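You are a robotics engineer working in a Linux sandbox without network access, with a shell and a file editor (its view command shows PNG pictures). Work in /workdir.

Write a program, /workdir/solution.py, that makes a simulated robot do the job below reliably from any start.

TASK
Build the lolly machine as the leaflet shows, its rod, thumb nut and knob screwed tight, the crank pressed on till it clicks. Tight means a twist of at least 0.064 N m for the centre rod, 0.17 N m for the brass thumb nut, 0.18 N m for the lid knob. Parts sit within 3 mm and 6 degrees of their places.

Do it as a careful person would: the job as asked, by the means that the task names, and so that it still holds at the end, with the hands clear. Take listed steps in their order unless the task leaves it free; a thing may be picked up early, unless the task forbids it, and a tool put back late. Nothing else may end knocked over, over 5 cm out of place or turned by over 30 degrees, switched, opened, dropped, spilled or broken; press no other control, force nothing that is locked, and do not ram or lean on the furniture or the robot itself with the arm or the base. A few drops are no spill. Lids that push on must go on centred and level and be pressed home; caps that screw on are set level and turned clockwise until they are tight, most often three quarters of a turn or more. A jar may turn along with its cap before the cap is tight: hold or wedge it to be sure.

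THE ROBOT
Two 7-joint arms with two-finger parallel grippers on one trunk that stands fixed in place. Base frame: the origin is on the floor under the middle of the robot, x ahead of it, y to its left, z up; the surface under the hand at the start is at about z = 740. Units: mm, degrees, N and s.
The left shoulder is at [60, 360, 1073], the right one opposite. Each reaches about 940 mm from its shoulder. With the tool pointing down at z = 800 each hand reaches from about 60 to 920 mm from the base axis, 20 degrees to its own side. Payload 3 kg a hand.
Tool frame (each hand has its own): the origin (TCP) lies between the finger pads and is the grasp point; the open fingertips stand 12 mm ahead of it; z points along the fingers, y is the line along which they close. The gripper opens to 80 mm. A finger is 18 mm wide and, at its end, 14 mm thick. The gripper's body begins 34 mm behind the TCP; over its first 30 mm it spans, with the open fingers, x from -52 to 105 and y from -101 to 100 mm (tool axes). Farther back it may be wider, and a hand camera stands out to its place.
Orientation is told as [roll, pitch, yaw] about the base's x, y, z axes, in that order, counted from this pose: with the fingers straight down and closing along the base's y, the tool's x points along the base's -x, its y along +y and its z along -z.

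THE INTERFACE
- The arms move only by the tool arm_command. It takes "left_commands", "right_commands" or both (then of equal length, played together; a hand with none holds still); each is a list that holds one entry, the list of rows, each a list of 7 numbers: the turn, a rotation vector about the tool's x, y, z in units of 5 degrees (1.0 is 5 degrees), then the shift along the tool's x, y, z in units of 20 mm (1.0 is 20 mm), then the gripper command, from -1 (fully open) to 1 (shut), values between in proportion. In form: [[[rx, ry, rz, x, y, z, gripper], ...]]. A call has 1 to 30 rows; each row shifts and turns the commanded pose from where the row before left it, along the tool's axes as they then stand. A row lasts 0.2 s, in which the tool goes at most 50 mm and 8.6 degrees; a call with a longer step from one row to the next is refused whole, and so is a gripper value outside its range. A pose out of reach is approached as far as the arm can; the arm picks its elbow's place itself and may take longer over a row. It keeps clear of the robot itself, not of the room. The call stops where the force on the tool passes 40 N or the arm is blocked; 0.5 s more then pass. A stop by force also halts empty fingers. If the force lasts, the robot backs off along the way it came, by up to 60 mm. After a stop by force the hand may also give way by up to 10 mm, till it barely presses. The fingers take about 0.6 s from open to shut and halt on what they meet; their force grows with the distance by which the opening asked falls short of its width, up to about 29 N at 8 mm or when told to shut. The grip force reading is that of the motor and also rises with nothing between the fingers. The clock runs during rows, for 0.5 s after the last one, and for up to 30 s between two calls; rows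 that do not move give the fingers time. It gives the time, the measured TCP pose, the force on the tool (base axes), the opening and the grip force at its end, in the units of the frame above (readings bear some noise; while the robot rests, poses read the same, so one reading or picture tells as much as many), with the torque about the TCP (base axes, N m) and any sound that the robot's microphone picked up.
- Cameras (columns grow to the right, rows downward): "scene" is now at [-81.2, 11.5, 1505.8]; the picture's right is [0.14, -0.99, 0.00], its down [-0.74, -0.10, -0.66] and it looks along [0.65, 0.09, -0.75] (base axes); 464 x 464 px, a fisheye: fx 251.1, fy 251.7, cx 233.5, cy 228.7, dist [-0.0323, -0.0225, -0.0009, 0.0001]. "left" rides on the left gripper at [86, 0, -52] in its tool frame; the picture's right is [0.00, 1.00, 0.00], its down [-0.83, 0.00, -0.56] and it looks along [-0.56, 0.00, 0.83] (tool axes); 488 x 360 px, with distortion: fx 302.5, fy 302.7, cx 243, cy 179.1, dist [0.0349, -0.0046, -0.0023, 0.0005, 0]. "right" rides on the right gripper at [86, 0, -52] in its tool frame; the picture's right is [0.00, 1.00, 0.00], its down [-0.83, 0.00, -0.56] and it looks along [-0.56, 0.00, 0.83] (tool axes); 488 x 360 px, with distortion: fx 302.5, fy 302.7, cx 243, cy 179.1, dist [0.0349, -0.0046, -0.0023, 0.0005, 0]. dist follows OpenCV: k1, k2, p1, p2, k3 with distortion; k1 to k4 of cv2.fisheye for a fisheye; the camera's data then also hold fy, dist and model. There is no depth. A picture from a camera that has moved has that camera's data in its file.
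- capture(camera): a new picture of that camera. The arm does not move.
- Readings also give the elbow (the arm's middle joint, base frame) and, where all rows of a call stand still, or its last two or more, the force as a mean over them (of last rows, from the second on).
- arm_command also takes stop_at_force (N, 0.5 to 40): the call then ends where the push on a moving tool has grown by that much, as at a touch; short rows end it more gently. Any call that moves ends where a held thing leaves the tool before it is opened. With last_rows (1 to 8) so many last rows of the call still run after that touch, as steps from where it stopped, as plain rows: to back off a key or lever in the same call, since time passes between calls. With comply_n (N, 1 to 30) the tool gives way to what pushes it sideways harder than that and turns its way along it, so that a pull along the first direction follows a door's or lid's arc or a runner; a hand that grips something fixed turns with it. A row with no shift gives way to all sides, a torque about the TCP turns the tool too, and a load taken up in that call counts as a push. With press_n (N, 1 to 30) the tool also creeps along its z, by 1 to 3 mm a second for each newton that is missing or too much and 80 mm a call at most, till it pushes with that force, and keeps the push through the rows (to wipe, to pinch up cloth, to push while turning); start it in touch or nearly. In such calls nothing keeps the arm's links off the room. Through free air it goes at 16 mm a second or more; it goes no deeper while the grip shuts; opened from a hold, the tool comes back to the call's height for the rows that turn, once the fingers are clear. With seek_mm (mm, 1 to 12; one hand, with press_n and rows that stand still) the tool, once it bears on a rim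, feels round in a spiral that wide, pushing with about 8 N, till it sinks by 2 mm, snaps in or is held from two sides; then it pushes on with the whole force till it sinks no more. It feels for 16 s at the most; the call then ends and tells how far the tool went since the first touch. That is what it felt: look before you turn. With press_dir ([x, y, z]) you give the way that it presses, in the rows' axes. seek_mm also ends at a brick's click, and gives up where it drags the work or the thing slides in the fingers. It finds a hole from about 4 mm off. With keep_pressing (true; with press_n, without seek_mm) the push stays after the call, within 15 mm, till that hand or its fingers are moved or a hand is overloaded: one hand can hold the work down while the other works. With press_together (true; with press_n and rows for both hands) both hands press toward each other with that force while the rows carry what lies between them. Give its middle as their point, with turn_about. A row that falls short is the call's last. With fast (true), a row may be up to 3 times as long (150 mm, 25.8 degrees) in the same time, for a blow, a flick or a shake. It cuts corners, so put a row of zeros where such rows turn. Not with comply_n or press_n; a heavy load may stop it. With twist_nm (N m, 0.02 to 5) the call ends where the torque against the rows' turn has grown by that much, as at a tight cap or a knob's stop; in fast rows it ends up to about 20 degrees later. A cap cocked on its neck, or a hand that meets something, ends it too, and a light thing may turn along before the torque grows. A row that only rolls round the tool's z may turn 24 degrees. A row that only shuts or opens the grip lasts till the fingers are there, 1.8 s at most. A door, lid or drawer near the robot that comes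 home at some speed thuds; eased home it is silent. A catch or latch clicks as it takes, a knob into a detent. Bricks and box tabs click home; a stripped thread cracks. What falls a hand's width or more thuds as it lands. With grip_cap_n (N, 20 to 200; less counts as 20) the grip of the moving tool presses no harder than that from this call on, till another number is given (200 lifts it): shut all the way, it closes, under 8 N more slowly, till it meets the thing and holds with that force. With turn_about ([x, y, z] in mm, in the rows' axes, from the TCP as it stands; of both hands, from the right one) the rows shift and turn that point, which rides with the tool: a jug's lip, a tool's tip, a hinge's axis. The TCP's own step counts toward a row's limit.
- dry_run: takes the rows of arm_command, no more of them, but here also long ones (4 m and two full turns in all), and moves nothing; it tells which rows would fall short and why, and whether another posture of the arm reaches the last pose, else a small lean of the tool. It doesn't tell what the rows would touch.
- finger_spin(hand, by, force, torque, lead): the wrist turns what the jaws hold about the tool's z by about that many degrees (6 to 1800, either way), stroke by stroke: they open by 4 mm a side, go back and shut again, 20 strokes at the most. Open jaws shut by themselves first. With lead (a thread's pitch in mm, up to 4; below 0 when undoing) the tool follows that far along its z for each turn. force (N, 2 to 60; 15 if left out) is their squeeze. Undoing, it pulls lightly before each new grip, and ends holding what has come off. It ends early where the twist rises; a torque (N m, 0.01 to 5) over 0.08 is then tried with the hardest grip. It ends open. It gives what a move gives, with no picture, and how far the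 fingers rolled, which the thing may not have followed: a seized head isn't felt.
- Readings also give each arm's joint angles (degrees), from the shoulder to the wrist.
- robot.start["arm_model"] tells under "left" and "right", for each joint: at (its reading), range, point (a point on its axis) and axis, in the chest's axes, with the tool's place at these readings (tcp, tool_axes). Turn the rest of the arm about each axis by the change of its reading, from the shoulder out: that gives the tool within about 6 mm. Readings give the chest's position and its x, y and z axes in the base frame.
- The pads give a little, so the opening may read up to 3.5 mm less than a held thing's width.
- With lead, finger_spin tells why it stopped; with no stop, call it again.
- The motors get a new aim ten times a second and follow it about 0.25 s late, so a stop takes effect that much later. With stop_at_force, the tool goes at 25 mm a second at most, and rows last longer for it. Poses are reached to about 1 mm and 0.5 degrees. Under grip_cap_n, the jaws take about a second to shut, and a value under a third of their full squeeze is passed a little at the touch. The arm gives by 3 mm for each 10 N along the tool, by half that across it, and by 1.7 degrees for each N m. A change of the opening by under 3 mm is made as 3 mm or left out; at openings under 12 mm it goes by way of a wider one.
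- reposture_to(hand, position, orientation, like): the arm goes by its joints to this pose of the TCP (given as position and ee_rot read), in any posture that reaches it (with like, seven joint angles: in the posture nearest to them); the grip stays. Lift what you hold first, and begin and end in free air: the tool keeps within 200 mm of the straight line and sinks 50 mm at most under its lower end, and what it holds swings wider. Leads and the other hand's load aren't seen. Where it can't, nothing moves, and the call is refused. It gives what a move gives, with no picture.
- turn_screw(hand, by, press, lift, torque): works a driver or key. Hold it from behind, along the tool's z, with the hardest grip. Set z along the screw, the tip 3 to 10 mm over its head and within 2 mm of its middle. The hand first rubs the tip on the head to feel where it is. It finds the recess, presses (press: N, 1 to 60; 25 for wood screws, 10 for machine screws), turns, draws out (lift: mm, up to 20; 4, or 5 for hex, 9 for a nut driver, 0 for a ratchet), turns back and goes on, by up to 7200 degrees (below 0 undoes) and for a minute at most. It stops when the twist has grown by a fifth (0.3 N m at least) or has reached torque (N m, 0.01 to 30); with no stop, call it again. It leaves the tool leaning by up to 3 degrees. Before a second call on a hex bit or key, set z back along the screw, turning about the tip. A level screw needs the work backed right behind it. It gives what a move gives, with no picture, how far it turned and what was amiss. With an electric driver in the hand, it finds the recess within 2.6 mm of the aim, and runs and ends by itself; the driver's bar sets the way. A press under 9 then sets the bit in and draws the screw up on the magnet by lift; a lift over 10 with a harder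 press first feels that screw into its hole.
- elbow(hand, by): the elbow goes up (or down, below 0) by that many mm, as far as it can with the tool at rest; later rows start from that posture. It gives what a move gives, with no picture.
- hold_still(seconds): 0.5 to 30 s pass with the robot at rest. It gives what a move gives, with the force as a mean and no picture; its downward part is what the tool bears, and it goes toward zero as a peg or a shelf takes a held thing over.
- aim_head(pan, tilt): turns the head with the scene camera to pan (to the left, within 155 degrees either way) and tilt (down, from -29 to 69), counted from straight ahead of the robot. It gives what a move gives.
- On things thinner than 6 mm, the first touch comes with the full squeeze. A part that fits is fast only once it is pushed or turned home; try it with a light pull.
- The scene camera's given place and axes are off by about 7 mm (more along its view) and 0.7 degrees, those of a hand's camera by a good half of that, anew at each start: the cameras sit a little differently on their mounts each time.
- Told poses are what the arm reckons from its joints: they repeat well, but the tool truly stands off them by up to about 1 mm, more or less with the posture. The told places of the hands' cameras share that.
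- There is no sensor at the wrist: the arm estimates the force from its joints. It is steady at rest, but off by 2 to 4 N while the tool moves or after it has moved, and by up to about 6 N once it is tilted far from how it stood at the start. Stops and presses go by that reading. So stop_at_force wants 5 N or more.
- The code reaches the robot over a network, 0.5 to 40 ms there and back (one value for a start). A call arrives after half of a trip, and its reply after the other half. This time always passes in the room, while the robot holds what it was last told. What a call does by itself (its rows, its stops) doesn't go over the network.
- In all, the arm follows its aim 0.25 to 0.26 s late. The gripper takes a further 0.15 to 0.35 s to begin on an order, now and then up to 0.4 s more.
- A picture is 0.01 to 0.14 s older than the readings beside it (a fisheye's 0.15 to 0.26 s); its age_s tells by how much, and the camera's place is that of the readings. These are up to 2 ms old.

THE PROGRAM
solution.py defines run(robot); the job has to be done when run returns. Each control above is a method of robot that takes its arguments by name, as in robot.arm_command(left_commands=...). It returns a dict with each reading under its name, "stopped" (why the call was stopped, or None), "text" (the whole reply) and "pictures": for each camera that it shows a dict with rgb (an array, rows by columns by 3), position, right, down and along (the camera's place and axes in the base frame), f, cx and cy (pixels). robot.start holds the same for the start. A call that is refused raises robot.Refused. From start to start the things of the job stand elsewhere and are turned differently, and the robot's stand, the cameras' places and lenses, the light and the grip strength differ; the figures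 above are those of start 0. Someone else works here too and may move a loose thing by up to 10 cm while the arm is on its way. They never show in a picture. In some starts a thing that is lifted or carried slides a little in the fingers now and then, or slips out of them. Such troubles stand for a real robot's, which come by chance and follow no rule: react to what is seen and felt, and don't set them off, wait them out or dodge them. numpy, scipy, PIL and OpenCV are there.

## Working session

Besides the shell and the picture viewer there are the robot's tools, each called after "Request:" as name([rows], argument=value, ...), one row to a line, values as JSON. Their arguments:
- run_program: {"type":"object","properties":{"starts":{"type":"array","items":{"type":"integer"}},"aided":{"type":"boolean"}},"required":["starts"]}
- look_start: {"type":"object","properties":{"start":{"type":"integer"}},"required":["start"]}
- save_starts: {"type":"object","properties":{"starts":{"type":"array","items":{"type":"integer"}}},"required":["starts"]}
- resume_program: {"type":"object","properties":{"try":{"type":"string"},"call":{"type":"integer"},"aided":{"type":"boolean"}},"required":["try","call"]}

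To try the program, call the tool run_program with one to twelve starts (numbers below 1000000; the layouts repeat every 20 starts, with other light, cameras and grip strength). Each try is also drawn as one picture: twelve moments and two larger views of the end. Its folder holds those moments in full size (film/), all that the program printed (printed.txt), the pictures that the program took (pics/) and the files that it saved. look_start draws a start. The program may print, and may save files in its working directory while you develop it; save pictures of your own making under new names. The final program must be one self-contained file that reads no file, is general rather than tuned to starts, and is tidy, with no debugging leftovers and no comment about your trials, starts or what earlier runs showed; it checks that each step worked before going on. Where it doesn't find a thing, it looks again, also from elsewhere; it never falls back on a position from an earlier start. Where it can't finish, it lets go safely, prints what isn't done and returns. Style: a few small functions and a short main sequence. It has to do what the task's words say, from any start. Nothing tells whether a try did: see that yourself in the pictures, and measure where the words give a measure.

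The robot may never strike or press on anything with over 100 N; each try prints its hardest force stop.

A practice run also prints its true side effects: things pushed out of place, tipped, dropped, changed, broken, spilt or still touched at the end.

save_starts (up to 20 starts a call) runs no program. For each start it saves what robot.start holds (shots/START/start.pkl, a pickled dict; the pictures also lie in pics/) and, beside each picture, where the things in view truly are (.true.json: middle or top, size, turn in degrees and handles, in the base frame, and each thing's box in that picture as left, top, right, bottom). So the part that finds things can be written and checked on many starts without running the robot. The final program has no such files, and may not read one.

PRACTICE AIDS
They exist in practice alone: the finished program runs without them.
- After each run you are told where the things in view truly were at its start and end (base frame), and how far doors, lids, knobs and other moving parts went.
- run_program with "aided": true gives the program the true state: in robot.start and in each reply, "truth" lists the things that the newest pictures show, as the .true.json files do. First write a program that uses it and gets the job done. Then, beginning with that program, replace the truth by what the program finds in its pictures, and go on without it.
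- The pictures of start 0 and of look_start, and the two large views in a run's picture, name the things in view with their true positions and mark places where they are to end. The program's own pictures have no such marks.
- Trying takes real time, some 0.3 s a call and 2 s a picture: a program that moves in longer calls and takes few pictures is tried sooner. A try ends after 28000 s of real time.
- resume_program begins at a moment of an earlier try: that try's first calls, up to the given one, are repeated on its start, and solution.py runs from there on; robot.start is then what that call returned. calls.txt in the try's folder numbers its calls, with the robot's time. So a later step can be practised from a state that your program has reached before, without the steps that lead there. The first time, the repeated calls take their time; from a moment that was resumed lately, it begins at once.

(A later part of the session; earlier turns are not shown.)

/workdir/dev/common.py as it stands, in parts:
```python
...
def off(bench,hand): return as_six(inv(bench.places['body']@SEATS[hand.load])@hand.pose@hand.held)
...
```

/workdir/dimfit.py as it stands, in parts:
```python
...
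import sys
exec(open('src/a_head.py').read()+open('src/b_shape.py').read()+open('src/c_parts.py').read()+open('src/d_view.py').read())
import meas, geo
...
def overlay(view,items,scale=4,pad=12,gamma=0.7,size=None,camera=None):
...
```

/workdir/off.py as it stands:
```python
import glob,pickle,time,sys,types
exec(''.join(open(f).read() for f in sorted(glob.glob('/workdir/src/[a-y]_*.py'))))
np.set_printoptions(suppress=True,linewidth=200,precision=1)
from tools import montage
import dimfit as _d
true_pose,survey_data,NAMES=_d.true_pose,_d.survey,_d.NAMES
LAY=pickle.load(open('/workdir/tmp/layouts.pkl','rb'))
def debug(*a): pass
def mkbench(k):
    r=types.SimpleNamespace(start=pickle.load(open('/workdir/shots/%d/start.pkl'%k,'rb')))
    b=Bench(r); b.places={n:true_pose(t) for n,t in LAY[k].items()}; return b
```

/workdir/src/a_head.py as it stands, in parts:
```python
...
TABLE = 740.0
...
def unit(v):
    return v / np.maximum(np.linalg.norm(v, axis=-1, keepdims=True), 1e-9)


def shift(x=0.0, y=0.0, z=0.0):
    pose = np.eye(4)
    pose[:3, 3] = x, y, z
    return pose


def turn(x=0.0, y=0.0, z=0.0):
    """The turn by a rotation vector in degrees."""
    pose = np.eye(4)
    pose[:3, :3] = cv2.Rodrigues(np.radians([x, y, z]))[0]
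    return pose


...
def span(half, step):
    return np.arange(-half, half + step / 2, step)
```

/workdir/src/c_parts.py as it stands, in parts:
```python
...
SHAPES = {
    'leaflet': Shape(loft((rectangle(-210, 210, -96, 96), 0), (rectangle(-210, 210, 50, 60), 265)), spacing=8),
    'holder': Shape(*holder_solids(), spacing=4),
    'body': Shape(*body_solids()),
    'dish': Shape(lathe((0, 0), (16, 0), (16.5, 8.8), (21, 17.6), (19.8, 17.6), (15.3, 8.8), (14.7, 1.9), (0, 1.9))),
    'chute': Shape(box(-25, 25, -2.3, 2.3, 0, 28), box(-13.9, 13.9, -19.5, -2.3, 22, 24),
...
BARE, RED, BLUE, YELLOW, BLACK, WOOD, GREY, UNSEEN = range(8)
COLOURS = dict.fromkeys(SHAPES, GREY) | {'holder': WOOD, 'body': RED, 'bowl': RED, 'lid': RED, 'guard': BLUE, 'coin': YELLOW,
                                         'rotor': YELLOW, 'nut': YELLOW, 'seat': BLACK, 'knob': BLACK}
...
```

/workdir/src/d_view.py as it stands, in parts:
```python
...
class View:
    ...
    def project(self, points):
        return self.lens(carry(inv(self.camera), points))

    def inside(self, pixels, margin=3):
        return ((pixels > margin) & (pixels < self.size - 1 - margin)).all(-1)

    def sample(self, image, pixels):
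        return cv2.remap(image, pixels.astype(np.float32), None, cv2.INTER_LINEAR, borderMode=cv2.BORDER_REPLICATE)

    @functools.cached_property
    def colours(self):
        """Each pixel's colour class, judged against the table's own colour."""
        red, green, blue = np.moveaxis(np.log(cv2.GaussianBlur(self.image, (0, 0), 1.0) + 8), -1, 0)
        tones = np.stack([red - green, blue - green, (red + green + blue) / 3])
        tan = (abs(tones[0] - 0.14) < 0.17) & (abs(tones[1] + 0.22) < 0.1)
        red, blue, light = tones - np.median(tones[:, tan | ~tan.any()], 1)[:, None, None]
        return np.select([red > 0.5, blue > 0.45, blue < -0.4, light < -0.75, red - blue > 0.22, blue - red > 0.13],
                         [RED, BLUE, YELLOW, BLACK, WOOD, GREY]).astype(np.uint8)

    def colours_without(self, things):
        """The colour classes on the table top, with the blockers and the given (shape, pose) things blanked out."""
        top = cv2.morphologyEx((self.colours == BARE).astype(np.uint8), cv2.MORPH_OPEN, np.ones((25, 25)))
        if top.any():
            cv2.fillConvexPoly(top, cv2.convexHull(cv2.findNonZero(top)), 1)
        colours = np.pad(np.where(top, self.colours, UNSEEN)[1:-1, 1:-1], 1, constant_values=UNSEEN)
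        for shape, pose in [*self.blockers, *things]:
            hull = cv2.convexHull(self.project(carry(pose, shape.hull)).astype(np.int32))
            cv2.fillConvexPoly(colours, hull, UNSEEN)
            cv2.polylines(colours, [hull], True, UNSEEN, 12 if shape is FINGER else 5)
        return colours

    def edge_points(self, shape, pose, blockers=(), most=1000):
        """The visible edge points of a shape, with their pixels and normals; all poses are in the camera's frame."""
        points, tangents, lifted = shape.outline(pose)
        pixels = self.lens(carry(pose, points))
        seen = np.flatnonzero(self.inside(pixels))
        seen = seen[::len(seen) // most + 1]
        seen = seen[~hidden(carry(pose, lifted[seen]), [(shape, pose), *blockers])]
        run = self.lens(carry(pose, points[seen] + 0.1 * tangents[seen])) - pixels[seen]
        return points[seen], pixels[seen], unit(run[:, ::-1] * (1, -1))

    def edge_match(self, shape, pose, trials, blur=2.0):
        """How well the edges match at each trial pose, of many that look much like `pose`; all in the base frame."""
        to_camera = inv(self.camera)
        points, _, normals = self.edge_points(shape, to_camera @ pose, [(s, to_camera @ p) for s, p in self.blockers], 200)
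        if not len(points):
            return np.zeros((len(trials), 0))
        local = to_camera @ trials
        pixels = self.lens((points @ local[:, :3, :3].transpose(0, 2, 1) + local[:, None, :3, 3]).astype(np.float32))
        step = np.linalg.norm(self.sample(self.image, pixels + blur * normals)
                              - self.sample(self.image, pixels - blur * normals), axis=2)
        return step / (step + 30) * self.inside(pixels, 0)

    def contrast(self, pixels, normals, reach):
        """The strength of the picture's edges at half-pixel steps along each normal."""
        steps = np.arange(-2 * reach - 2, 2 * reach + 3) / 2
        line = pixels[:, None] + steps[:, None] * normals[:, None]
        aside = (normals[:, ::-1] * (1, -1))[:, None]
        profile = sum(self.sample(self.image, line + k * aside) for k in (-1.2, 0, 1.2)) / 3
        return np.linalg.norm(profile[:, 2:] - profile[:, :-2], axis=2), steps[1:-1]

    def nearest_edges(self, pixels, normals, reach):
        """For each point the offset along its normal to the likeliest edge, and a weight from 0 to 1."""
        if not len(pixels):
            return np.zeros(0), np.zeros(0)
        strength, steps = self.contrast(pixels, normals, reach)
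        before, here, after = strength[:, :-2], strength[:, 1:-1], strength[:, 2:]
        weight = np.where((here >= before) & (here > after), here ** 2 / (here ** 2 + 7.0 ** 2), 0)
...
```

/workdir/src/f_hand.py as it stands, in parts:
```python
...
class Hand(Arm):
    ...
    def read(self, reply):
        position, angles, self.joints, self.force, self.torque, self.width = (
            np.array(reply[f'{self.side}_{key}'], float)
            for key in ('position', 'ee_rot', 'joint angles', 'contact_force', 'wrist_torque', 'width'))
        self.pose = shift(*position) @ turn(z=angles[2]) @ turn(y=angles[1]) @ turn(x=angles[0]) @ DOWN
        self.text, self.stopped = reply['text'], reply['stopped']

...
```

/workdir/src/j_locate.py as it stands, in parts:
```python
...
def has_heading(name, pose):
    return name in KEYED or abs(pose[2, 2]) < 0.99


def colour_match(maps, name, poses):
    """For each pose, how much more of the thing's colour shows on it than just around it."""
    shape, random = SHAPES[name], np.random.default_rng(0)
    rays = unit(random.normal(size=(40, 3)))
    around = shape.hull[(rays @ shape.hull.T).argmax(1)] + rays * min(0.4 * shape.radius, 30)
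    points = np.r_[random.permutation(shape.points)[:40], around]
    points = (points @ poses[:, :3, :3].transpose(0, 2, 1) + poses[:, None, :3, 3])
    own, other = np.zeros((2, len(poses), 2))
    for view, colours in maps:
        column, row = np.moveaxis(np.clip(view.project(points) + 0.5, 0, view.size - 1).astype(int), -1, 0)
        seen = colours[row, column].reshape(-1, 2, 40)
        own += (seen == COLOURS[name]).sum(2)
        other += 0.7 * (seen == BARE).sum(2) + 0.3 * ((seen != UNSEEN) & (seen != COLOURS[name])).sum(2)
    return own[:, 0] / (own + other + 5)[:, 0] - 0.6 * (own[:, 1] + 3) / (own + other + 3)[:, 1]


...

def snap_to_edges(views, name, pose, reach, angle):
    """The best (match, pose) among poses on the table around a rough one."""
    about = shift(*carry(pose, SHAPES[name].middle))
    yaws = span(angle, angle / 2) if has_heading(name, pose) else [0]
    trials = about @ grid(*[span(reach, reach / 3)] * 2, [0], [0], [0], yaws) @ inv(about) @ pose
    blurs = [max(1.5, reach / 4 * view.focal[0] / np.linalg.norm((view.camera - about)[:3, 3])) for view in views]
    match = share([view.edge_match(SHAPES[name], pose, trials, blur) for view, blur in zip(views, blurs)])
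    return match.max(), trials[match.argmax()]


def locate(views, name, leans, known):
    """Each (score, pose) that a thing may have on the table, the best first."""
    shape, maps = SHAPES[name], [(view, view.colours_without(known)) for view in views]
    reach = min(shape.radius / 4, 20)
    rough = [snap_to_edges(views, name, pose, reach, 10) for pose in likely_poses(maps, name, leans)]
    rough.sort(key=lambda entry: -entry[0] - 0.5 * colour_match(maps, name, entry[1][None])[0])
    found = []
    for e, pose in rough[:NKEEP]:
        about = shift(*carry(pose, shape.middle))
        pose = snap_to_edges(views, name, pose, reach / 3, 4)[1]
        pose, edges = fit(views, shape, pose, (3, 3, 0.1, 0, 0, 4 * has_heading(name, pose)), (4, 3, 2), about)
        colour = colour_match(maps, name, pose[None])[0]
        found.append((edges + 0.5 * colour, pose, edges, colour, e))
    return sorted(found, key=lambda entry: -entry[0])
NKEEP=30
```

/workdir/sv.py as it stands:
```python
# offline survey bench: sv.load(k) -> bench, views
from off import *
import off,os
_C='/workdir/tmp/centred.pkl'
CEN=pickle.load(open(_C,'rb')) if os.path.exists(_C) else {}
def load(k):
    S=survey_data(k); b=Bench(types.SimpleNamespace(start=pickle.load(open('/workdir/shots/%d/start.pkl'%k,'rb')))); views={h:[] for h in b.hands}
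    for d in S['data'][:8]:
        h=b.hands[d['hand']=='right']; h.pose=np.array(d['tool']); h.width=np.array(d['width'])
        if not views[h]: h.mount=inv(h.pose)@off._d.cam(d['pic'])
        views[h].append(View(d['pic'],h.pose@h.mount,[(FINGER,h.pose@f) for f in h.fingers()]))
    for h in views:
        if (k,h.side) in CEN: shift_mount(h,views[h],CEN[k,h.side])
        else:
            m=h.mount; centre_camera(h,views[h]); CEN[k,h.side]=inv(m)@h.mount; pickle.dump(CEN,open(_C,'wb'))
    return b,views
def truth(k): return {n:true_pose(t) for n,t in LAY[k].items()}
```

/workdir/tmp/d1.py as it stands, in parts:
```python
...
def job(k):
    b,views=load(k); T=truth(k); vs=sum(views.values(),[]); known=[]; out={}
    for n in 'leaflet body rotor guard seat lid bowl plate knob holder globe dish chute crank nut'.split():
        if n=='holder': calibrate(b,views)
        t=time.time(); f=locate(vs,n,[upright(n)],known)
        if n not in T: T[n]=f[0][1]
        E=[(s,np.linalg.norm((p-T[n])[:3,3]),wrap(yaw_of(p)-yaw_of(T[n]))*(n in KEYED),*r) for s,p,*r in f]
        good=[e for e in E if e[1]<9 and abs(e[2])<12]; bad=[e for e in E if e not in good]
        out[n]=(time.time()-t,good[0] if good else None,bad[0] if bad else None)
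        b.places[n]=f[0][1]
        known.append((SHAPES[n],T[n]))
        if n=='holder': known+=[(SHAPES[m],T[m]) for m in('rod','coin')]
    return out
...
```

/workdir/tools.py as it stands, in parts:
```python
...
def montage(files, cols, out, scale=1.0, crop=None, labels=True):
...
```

View /workdir/tmp/m.png

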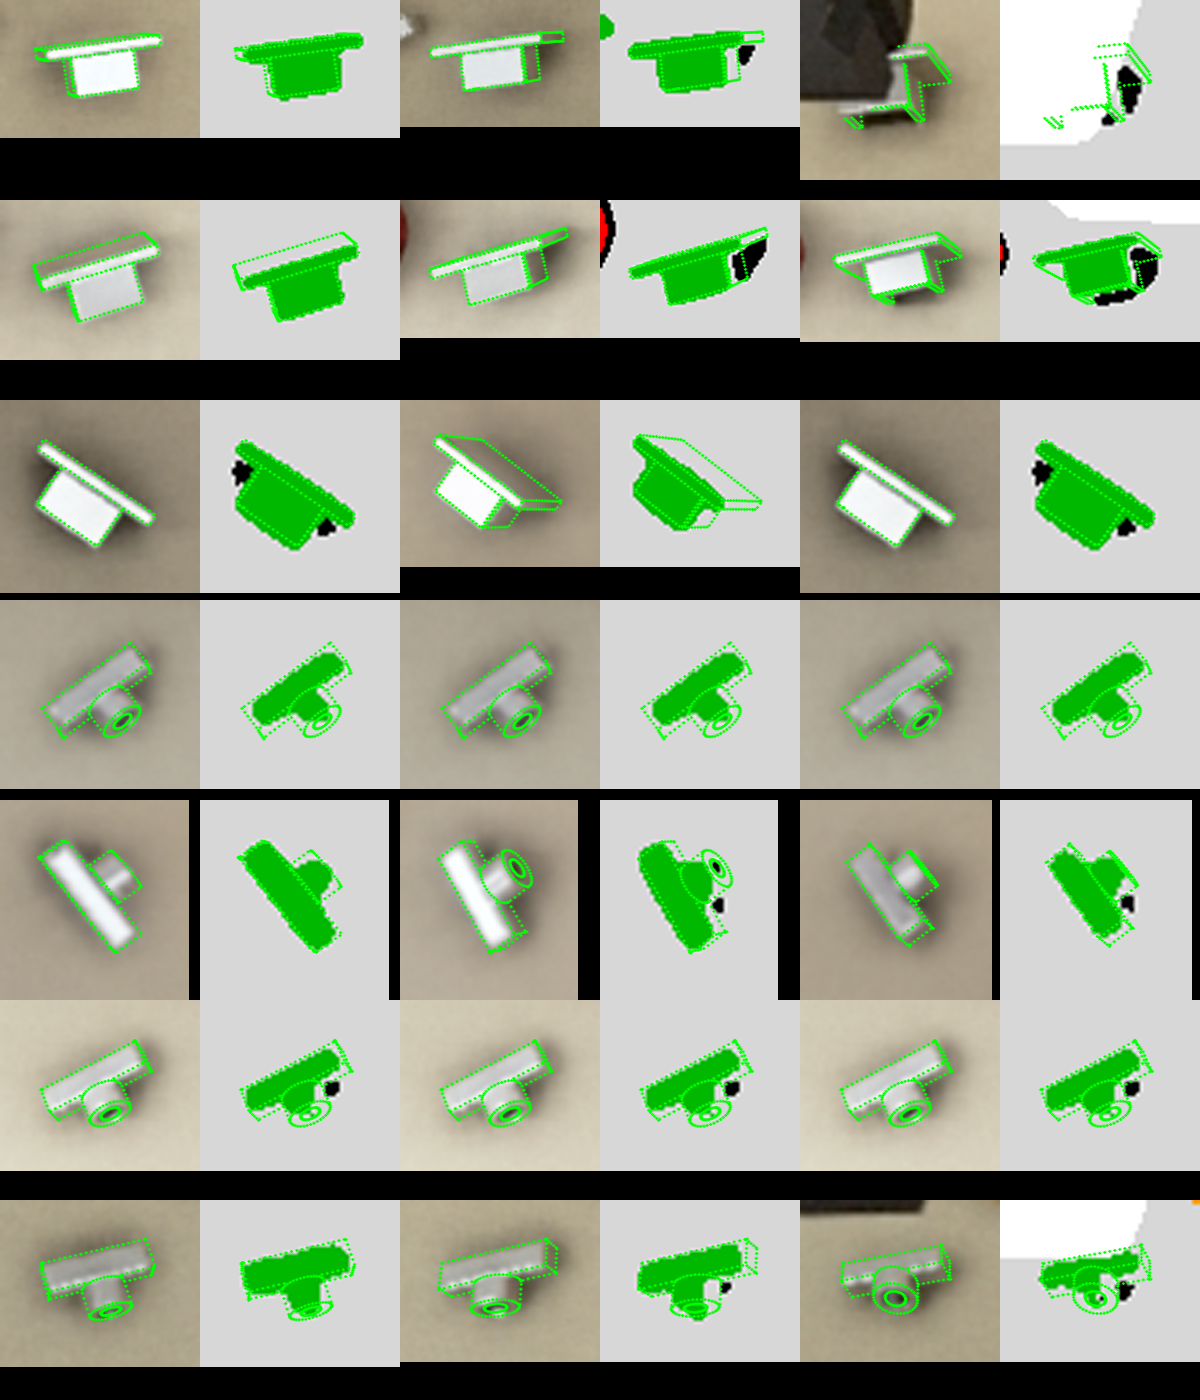

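```bash
cd /workdir && python3 - <<'EOF'
p='src/j_locate.py'; s=open(p).read()
a=s.index("def colour_match("); b=s.index("def snap_to_edges(")
s=s[:a]+'''@functools.cache
def colour_probes(name, up):
    """40 points on the top of a thing that lies with the given side up, and 40 just around it."""
    shape, random, up = SHAPES[name], np.random.default_rng(0), unit(np.array(up))
    a, b, c = np.moveaxis(shape.triangles, 1, 0)
    area = np.maximum(np.cross(b - a, c - a) @ up, 0)
    top = (random.dirichlet((1, 1, 1), (400, 1)) @ random.choice(shape.triangles, 400, p=area / area.sum()))[:, 0]
    margin = min(0.3 * shape.radius, 40)
    around = top + margin * unit(np.cross(random.normal(size=(400, 3)), up))
    apart = np.linalg.norm(np.cross(around[:, None] - top, up), axis=2).min(1)
    return np.r_[top[:40], around[np.argsort(-apart)[:40]]]


def colour_match(maps, name, poses):
    """For poses with the same side up: how much more of the thing's colour shows on it than just around it."""
    points = colour_probes(name, tuple(poses[0, 2, :3].round(1))) @ poses[:, :3, :3].transpose(0, 2, 1) + poses[:, None, :3, 3]
    own, other = np.zeros((2, len(poses), 2))
    for view, colours in maps:
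        column, row = np.moveaxis(np.clip(view.project(points) + 0.5, 0, view.size - 1).astype(int), -1, 0)
        seen = colours[row, column].reshape(-1, 2, 40)
        own += (seen == COLOURS[name]).sum(2)
        other += 0.7 * (seen == BARE).sum(2) + 0.3 * ((seen != UNSEEN) & (seen != COLOURS[name])).sum(2)
    return own[:, 0] / (own + other + 5)[:, 0] - (own[:, 1] + 3) / (own + other + 3)[:, 1]


def likely_poses(maps, name, leans):
    """Rough poses on the table, all unlike each other, where a thing's colour and size fit best."""
    shape = SHAPES[name]
    step = min(shape.radius / 4, 20)
    cells = np.stack(np.meshgrid(np.arange(150, 1100, step), span(700, step), TABLE + shape.middle[2]), -1)[:, :, 0]
    votes = np.zeros(cells.shape[:2])
    for view, colours in maps:
        seen = cv2.remap(colours, view.project(cells).astype(np.float32), None, cv2.INTER_NEAREST, borderValue=UNSEEN)
        votes += cv2.dilate(1.0 * (seen == COLOURS[name]), np.ones((7, 7))) - cv2.erode(1.0 * (seen == BARE), np.ones((7, 7)))
    cells = cells[votes > (-1 if name == 'leaflet' else 0)]
    if not len(cells):
        return []
    spots = np.tile(shift(z=TABLE), (len(cells), 1, 1))
    spots[:, :2, 3] = cells[:, :2]
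    yaws = span(40, 20) - 90 if name == 'leaflet' else range(0, 360, 20)
    groups = [spots @ turn(z=yaw) @ lean for lean in leans for yaw in (yaws if has_heading(name, lean) else [0])]
    match, found = np.concatenate([colour_match(maps, name, group) for group in groups]), []
    poses = np.concatenate(groups)[np.argsort(-match)[:(match > max(0.1, match.max() - 0.25)).sum()]]
    probes = np.c_[shape.middle + shape.radius * np.eye(3), np.ones(3)].T
    while len(poses) and len(found) < 4 * len(groups) ** 0.5:
        found.append(poses[0])
        poses = poses[np.linalg.norm((poses - poses[0]) @ probes, axis=1).max(1) > 0.3 * shape.radius]
    return found


'''+s[b:]
open(p,'w').write(s)
EOF
export OMP_NUM_THREADS=1 OPENBLAS_NUM_THREADS=1; time (echo "KS=list(range(20))"; cat tmp/d1.py) | python3 -
```

```text
leaflet 1.2s min [0.71 0.   0.   0.41 0.42 0.39] max [1.08 6.21 1.16 0.83 0.65 0.71] margin [(-0.72, 2), (-0.62, 10), (-0.06, 13), (0.06, 12)] [ 0.72 38.51  0.18  0.56  0.32  0.49]
body    1.6s min [0.77 0.91 0.01 0.36 0.74 0.52] max [1.05 5.05 1.23 0.66 0.9  0.65] margin [(0.16, 2), (0.2, 14), (0.2, 18), (0.22, 1)] [   0.61    3.17 -179.48    0.35    0.52    0.51]
rotor   0.2s min [0.8  0.25 0.   0.4  0.62 0.52] max [1.27 4.34 0.   0.84 0.86 0.74] margin [(0.42, 16), (0.8, 18), (0.81, 6), (0.87, 1)] [  0.47 229.48   0.     0.27   0.42   0.45]
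guard   0.2s min [0.81 0.39 0.   0.39 0.65 0.54] max [1.26 5.04 0.   0.84 0.85 0.7 ] margin [(0.81, 12), (0.82, 8), (0.85, 6), (0.9, 1)] 0
seat    0.2s min [0.48 0.35 0.   0.31 0.34 0.54] max [1.02 7.54 0.   0.6  0.9  0.64] margin [(0.21, 10), (0.65, 6), (0.67, 8), (0.67, 18)] [  0.27 570.73  -0.     0.23   0.09   0.38]
lid     0.2s min [0.67 0.63 0.   0.32 0.59 0.39] max [1.25 7.24 0.   0.85 0.85 0.72] margin [(-0.02, 1), (0.04, 7), (0.07, 10), (0.12, 3)] [  0.69 490.44   0.     0.31   0.76   0.59]
bowl    0.2s min [0.64 0.31 0.   0.33 0.52 0.45] max [1.15 3.94 0.   0.78 0.8  0.67] margin [(0.64, 6), (0.75, 2), (0.82, 15), (0.83, 1)] 0
plate   0.2s min [0.89 0.55 0.   0.49 0.76 0.59] max [1.26 7.29 0.   0.81 0.92 0.77] margin [(0.43, 10), (0.57, 15), (0.65, 12), (0.89, 8)] [  0.48 249.91  -0.     0.22   0.52   0.39]
knob    0.4s min [0.66 0.34 0.   0.4  0.41 0.52] max [0.99 7.04 0.   0.72 0.61 0.69] margin [(0.29, 10), (0.3, 8), (0.32, 3), (0.35, 9)] [  0.4  571.1   -0.     0.34   0.11   0.51]
holder  0.9s min [0.76 0.07 0.   0.39 0.72 0.52] max [1.09 4.53 2.17 0.69 0.86 0.63] margin [(0.13, 4), (0.13, 17), (0.14, 2), (0.14, 8)] [ 0.63 34.04  0.18  0.27  0.72  0.5 ]
globe   0.3s min [0.46 0.29 0.   0.31 0.27 0.32] max [0.85 3.68 0.   0.63 0.49 0.45] margin [(0.11, 14), (0.13, 2), (0.28, 10), (0.29, 11)] [0.4  9.08 0.   0.18 0.44 0.3 ]
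dish    0.2s min [0.87 0.18 0.   0.46 0.71 0.51] max [1.09 2.19 0.   0.66 0.89 0.62] margin [(0.35, 10), (0.36, 2), (0.4, 4), (0.54, 12)] [  0.57 251.19   0.     0.29   0.55   0.49]
chute   1.1s min [0.84 0.19 0.06 0.52 0.57 0.43] max [1.15 1.99 2.71 0.76 0.79 0.63] margin [(-0.58, 19), (0.25, 5), (0.29, 2), (0.34, 4)] [  0.58 283.46   8.92   0.36   0.44   0.43]
crank   1.2s min [0.77 0.62 0.27 0.39 0.61 0.5 ] max [0.96 5.22 7.88 0.58 0.86 0.62] margin [(0.02, 5), (0.13, 13), (0.13, 16), (0.14, 8)] [  0.77   4.88 -13.25   0.4    0.75   0.54]
nut     0.2s min [0.96 0.16 0.   0.74 0.39 0.58] max [1.17 1.15 0.   0.86 0.67 0.77] margin [(0.96, 7), (1.01, 19), (1.03, 16), (1.04, 10)] 0
real	1m34.764s
user	2m48.146s
sys	0m4.380s
```

```bash
cd /workdir && cat > tmp/x.py <<'EOF'
from sv import *
PAL=np.array([(200,200,200),(0,0,255),(255,0,0),(0,255,255),(0,0,0),(0,128,255),(0,160,0),(255,255,255)],np.uint8)
ims=[]
for k,n in (2,'leaflet'),(10,'leaflet'),(13,'leaflet'),(19,'chute'):
    b,views=load(k); T=truth(k); vs=sum(views.values(),[])
    print(k,n,T[n][:3,3])
    for i in (0,1,2,3,4):
        v=vs[i]; w=copy.copy(v); w.rgb=(v.rgb//2+PAL[v.colours_without([])][...,::-1]//2)
        ims.append(off._d.overlay(w,[(SHAPES[n],T[n])],0.75,999))
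montage(ims,5,'tmp/m.png')
EOF
python3 - < tmp/x.py
```

```text
2 leaflet [983. 115. 740.]
10 leaflet [882. 468. 740.]
13 leaflet [874. 354. 740.]
19 chute [671.57 230.09 740.72]
```

View /workdir/tmp/m.png

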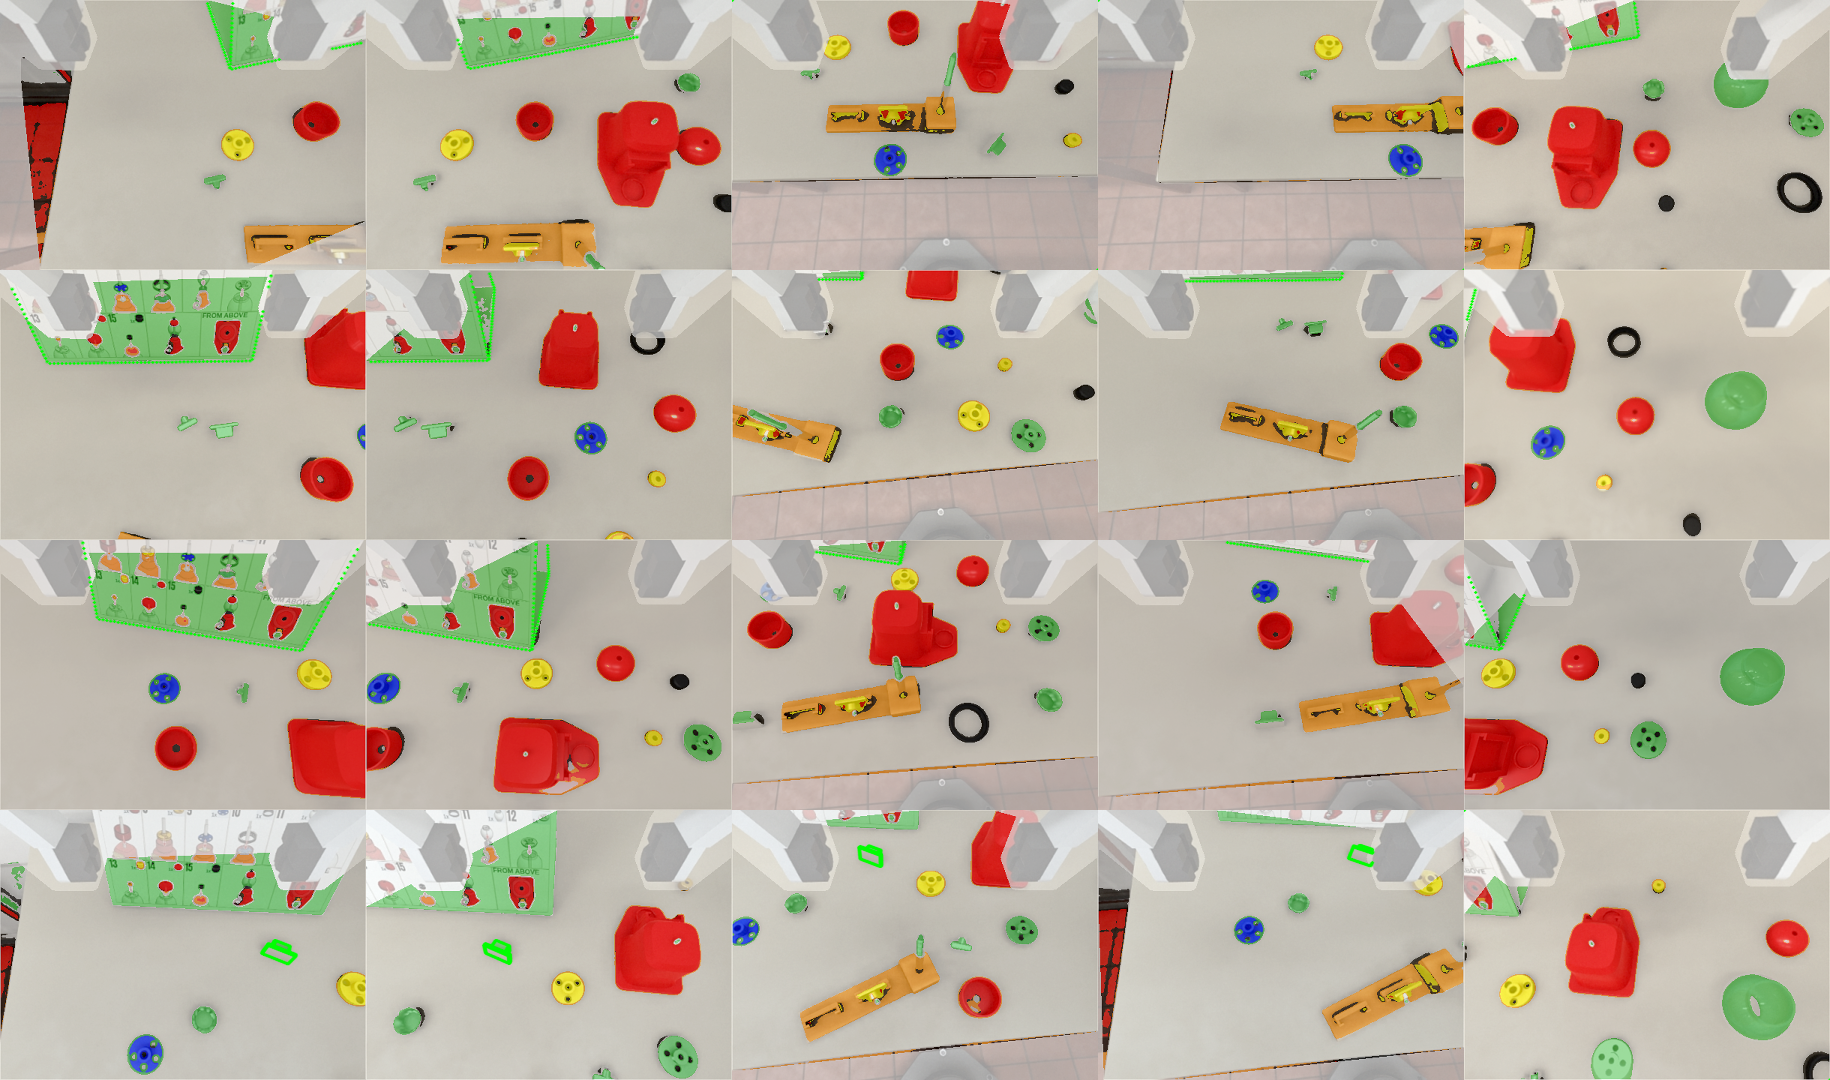

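```bash
cd /workdir && cat > tmp/x.py <<'EOF'
from sv import *
PAL=np.array([(200,200,200),(0,0,255),(255,0,0),(0,255,255),(0,0,0),(0,128,255),(160,0,160),(255,255,255)],np.uint8)
ims=[]
for k,n in (19,'chute'),:
    b,views=load(k); T=truth(k); vs=[v for v in sum(views.values(),[]) if v.inside(v.project(T[n][:3,3]),25)]
    for v in vs:
        x,y=v.project(T[n][:3,3]).astype(int)
        for im in v.rgb[...,::-1],PAL[v.colours]: ims.append(cv2.resize(im[y-24:y+24,x-24:x+24][::-1,::-1],None,fx=5,fy=5,interpolation=0))
montage(ims,4,'tmp/m.png')
EOF
python3 - < tmp/x.py
```

```text
(no output)
```

View /workdir/tmp/m.png

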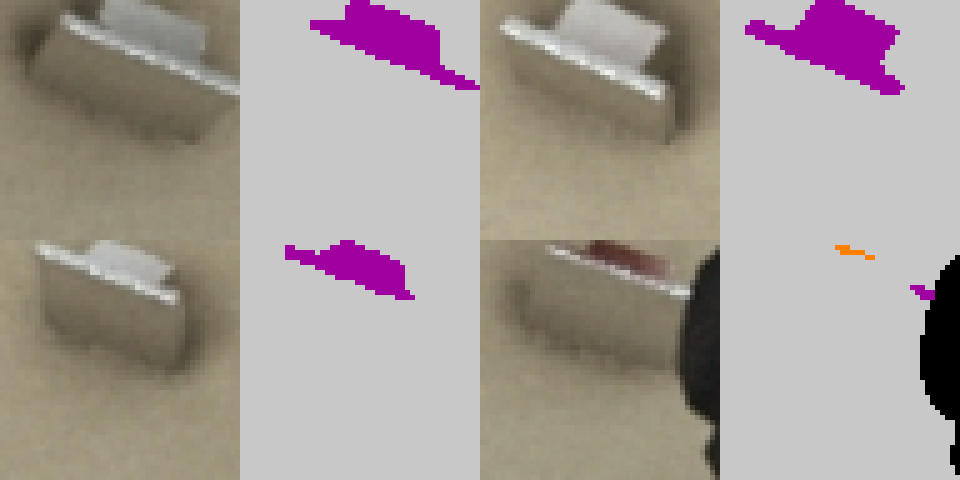

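```bash
cd /workdir && python3 - <<'EOF'
p='src/j_locate.py'; s=open(p).read()
s=s.replace('''    area = np.maximum(np.cross(b - a, c - a) @ up, 0)
''','''    area = np.cross(b - a, c - a) @ up * np.maximum(unit(np.cross(b - a, c - a)) @ up, 0)
''')
s=s.replace("40 points on the top of a thing that lies with the given side up, and 40 just around it.","Points on the top of a thing that lies with the given side up, and as many just around it.")
s=s.replace("(400, 1)","(8 * count, 1)").replace("triangles, 400,","triangles, 8 * count,").replace("size=(400, 3)","size=top.shape").replace("top[:40], around[np.argsort(-apart)[:40]]","top[:count], around[np.argsort(-apart)[:count]]")
s=s.replace("    top = (random","    count, margin = int(30 + shape.radius / 2), min(0.3 * shape.radius, 40)\n    top = (random").replace("    margin = min(0.3 * shape.radius, 40)\n","")
s=s.replace("reshape(-1, 2, 40)","reshape(len(poses), 2, -1)")
s=s.replace("view.colours_without(known)","view.colours_without(known, name != 'leaflet')")
s=s.replace("        pose = snap_to_edges(views, name, pose, reach / 3, 4)[1]\n","        for part in 1, 1 / 3:\n            pose = snap_to_edges(views, name, pose, reach * part, 10 * part)[1]\n").replace("NKEEP=30","NKEEP=5")
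open(p,'w').write(s)
p='src/d_view.py'; s=open(p).read()
s=s.replace("def colours_without(self, things):","def colours_without(self, things, low=True):").replace("np.where(top, self.colours","np.where(top | (not low), self.colours")
open(p,'w').write(s)
p='tmp/d1.py'; s=open(p).read()
s=s.replace("'leaflet body rotor guard seat lid bowl plate knob holder globe dish chute crank nut'","'leaflet body rotor guard seat plate knob holder bowl lid globe dish chute crank nut'")
open(p,'w').write(s)
EOF
export OMP_NUM_THREADS=1 OPENBLAS_NUM_THREADS=1; time (echo "KS=list(range(20))"; cat tmp/d1.py) | python3 -
```

```text
leaflet 3.2s min [0.76 0.   0.   0.44 0.5  0.38] max [1.14 8.71 0.91 0.83 0.7  0.71] margin [(0.02, 7), (0.09, 12), (0.11, 13), (0.12, 15)] [  0.89 534.21   5.25   0.71   0.36   0.51]
body    1.5s min [0.8  0.91 0.   0.36 0.8  0.46] max [1.08 5.05 1.35 0.66 0.92 0.65] margin [(0.2, 2), (0.25, 14), (0.28, 6), (0.29, 3)] [   0.61    3.1  -179.55    0.35    0.52    0.52]
rotor   0.2s min [0.77 0.25 0.   0.43 0.65 0.57] max [1.26 4.34 0.   0.84 0.86 0.74] margin [(0.46, 16), (0.77, 6), (0.81, 18), (0.86, 1)] [  0.43 229.48   0.     0.27   0.33   0.45]
guard   0.2s min [0.78 0.39 0.   0.39 0.69 0.58] max [1.26 5.04 0.   0.84 0.83 0.71] margin [(0.78, 8), (0.8, 12), (0.88, 1), (0.89, 6)] 0
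seat    0.2s min [0.49 0.35 0.   0.32 0.34 0.54] max [1.02 7.54 0.   0.6  0.92 0.64] margin [(0.49, 10), (0.6, 15), (0.65, 18), (0.68, 6)] 0
plate   0.3s min [0.89 0.55 0.   0.49 0.7  0.58] max [1.27 7.29 0.   0.81 0.92 0.76] margin [(0.35, 8), (0.42, 10), (0.44, 4), (0.48, 19)] [  0.54 180.05  -0.     0.31   0.46   0.46]
knob    0.4s min [0.67 0.34 0.   0.39 0.38 0.55] max [1.04 7.04 0.   0.73 0.69 0.69] margin [(0.19, 10), (0.21, 12), (0.27, 8), (0.3, 18)] [  0.48 571.32  -0.     0.35   0.27   0.48]
holder  1.2s min [0.79 0.16 0.   0.4  0.77 0.48] max [1.13 4.57 2.25 0.69 0.9  0.62] margin [(0.09, 4), (0.14, 17), (0.17, 8), (0.17, 11)] [   0.7     4.   -179.74    0.32    0.77    0.53]
bowl    0.3s min [0.87 0.18 0.   0.52 0.51 0.58] max [1.22 1.92 0.   0.85 0.83 0.67] margin [(0.27, 9), (0.33, 1), (0.35, 2), (0.35, 4)] [  0.62 268.37  -0.     0.29   0.67   0.47]
lid     0.2s min [0.96 0.1  0.   0.61 0.51 0.29] max [1.26 1.9  0.   0.94 0.79 0.74] margin [(0.96, 1), (0.96, 6), (1.0, 5), (1.0, 7)] 0
globe   0.3s min [0.41 0.27 0.   0.31 0.19 0.34] max [0.88 3.69 0.   0.63 0.52 0.45] margin [(-0.26, 13), (-0.24, 10), (0.04, 2), (0.29, 16)] [  0.26 335.07   0.     0.22   0.09   0.27]
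dish    0.2s min [0.82 0.21 0.   0.47 0.58 0.45] max [1.03 2.81 0.   0.66 0.78 0.62] margin [(0.31, 2), (0.36, 10), (0.4, 18), (0.41, 4)] [  0.51 370.65   0.     0.27   0.48   0.45]
chute   0.9s min [0.87 0.18 0.   0.52 0.54 0.41] max [1.18 1.54 0.98 0.76 0.86 0.65] margin [(0.27, 18), (0.38, 19), (0.4, 13), (0.44, 9)] [ 0.6   5.14 18.73  0.29  0.61  0.35]
crank   0.9s min [0.76 0.64 0.03 0.35 0.6  0.48] max [0.97 3.15 6.92 0.57 0.86 0.62] margin [(0.04, 9), (0.15, 18), (0.19, 2), (0.2, 3)] [  0.85 735.18 131.79   0.71   0.29   0.48]
nut     0.3s min [0.96 0.24 0.   0.72 0.31 0.63] max [1.13 1.03 0.   0.86 0.6  0.78] margin [(0.96, 10), (0.97, 19), (0.99, 7), (0.99, 16)] 0
real	1m58.030s
user	3m25.182s
sys	0m7.025s
```

```bash
cd /workdir && python3 - <<'EOF'
p='src/j_locate.py'; s=open(p).read()
s=s.replace("axis=2).min(1)\n    return np.r_[top","axis=2).min(1) * (((around - top) * (top - shape.middle)).sum(1) > 0)\n    return np.r_[top")
s=s.replace("- 0.5 * colour_match","- colour_match").replace("edges + 0.5 * colour","edges + colour")
open(p,'w').write(s)
EOF
export OMP_NUM_THREADS=1 OPENBLAS_NUM_THREADS=1; time (echo "KS=list(range(20))"; cat tmp/d1.py) | python3 -
```

```text
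leaflet 3.2s min [1.03 0.   0.   0.44 0.49 0.38] max [1.43 8.71 0.91 0.83 0.65 0.71] margin [(0.13, 12), (0.19, 2), (0.2, 15), (0.21, 11)] [ 1.11 41.79 -0.37  0.61  0.5   0.57]
body    1.5s min [1.21 0.91 0.01 0.36 0.8  0.41] max [1.51 5.05 1.35 0.66 0.92 0.65] margin [(0.31, 6), (0.31, 14), (0.34, 2), (0.37, 8)] [  0.99  13.98 -14.88   0.2    0.79   0.44]
rotor   0.2s min [1.14 0.25 0.   0.43 0.68 0.57] max [1.72 4.34 0.   0.84 0.89 0.74] margin [(0.54, 14), (0.59, 7), (0.63, 16), (0.65, 12)] [  0.71 352.95   0.     0.36   0.35   0.44]
guard   0.2s min [1.17 0.39 0.   0.39 0.74 0.56] max [1.72 5.04 0.   0.84 0.88 0.71] margin [(1.17, 8), (1.24, 12), (1.29, 7), (1.3, 6)] 0
seat    0.2s min [0.69 0.35 0.   0.32 0.37 0.54] max [1.45 7.54 0.   0.6  0.91 0.64] margin [(0.69, 10), (0.75, 14), (0.96, 8), (0.98, 18)] 0
plate   0.3s min [1.25 0.55 0.   0.49 0.71 0.58] max [1.73 7.29 0.   0.81 0.93 0.76] margin [(0.49, 8), (0.51, 10), (0.57, 4), (0.62, 1)] [  0.81 180.05  -0.     0.31   0.51   0.46]
knob    0.4s min [0.86 0.34 0.   0.39 0.38 0.55] max [1.35 7.04 0.   0.73 0.69 0.69] margin [(0.24, 10), (0.32, 8), (0.34, 12), (0.38, 18)] [  0.62 571.32  -0.     0.35   0.27   0.48]
holder  1.1s min [1.19 0.16 0.   0.4  0.77 0.48] max [1.57 4.57 2.25 0.69 0.9  0.62] margin [(0.1, 4), (0.17, 17), (0.21, 8), (0.24, 11)] [   1.08    4.   -179.74    0.32    0.76    0.53]
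bowl    0.3s min [1.22 0.18 0.   0.52 0.48 0.58] max [1.58 1.92 0.   0.85 0.79 0.67] margin [(0.27, 7), (0.28, 9), (0.32, 6), (0.33, 18)] [  0.99 124.54   0.     0.29   0.7    0.43]
lid     0.2s min [1.27 0.1  0.   0.61 0.51 0.29] max [1.66 1.9  0.   0.94 0.79 0.74] margin [(1.27, 7), (1.29, 6), (1.3, 5), (1.31, 1)] 0
globe   0.3s min [0.61 0.27 0.   0.31 0.3  0.32] max [1.36 3.69 0.   0.63 0.76 0.45] margin [(-0.09, 2), (0.1, 10), (0.36, 16), (0.41, 11)] [ 0.7  13.79  0.    0.21  0.49  0.26]
dish    0.2s min [1.11 0.21 0.   0.47 0.58 0.45] max [1.41 2.81 0.   0.66 0.79 0.62] margin [(0.36, 2), (0.46, 10), (0.51, 4), (0.51, 18)] [  0.75 370.65   0.     0.27   0.48   0.45]
chute   0.9s min [1.19 0.18 0.   0.52 0.54 0.42] max [1.61 1.54 0.98 0.76 0.86 0.65] margin [(0.38, 19), (0.4, 18), (0.44, 13), (0.52, 10)] [  0.82 283.94  43.36   0.27   0.55   0.47]
crank   0.9s min [1.13 0.64 0.06 0.35 0.6  0.48] max [1.41 3.15 6.92 0.57 0.87 0.62] margin [(0.22, 18), (0.26, 1), (0.26, 5), (0.28, 3)] [  0.95  25.67 151.55   0.28   0.67   0.52]
nut     0.2s min [1.26 0.24 0.   0.72 0.46 0.63] max [1.63 1.03 0.   0.86 0.83 0.78] margin [(1.26, 19), (1.38, 15), (1.38, 16), (1.39, 7)] 0
real	1m54.984s
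user	3m20.369s
sys	0m7.050s
```

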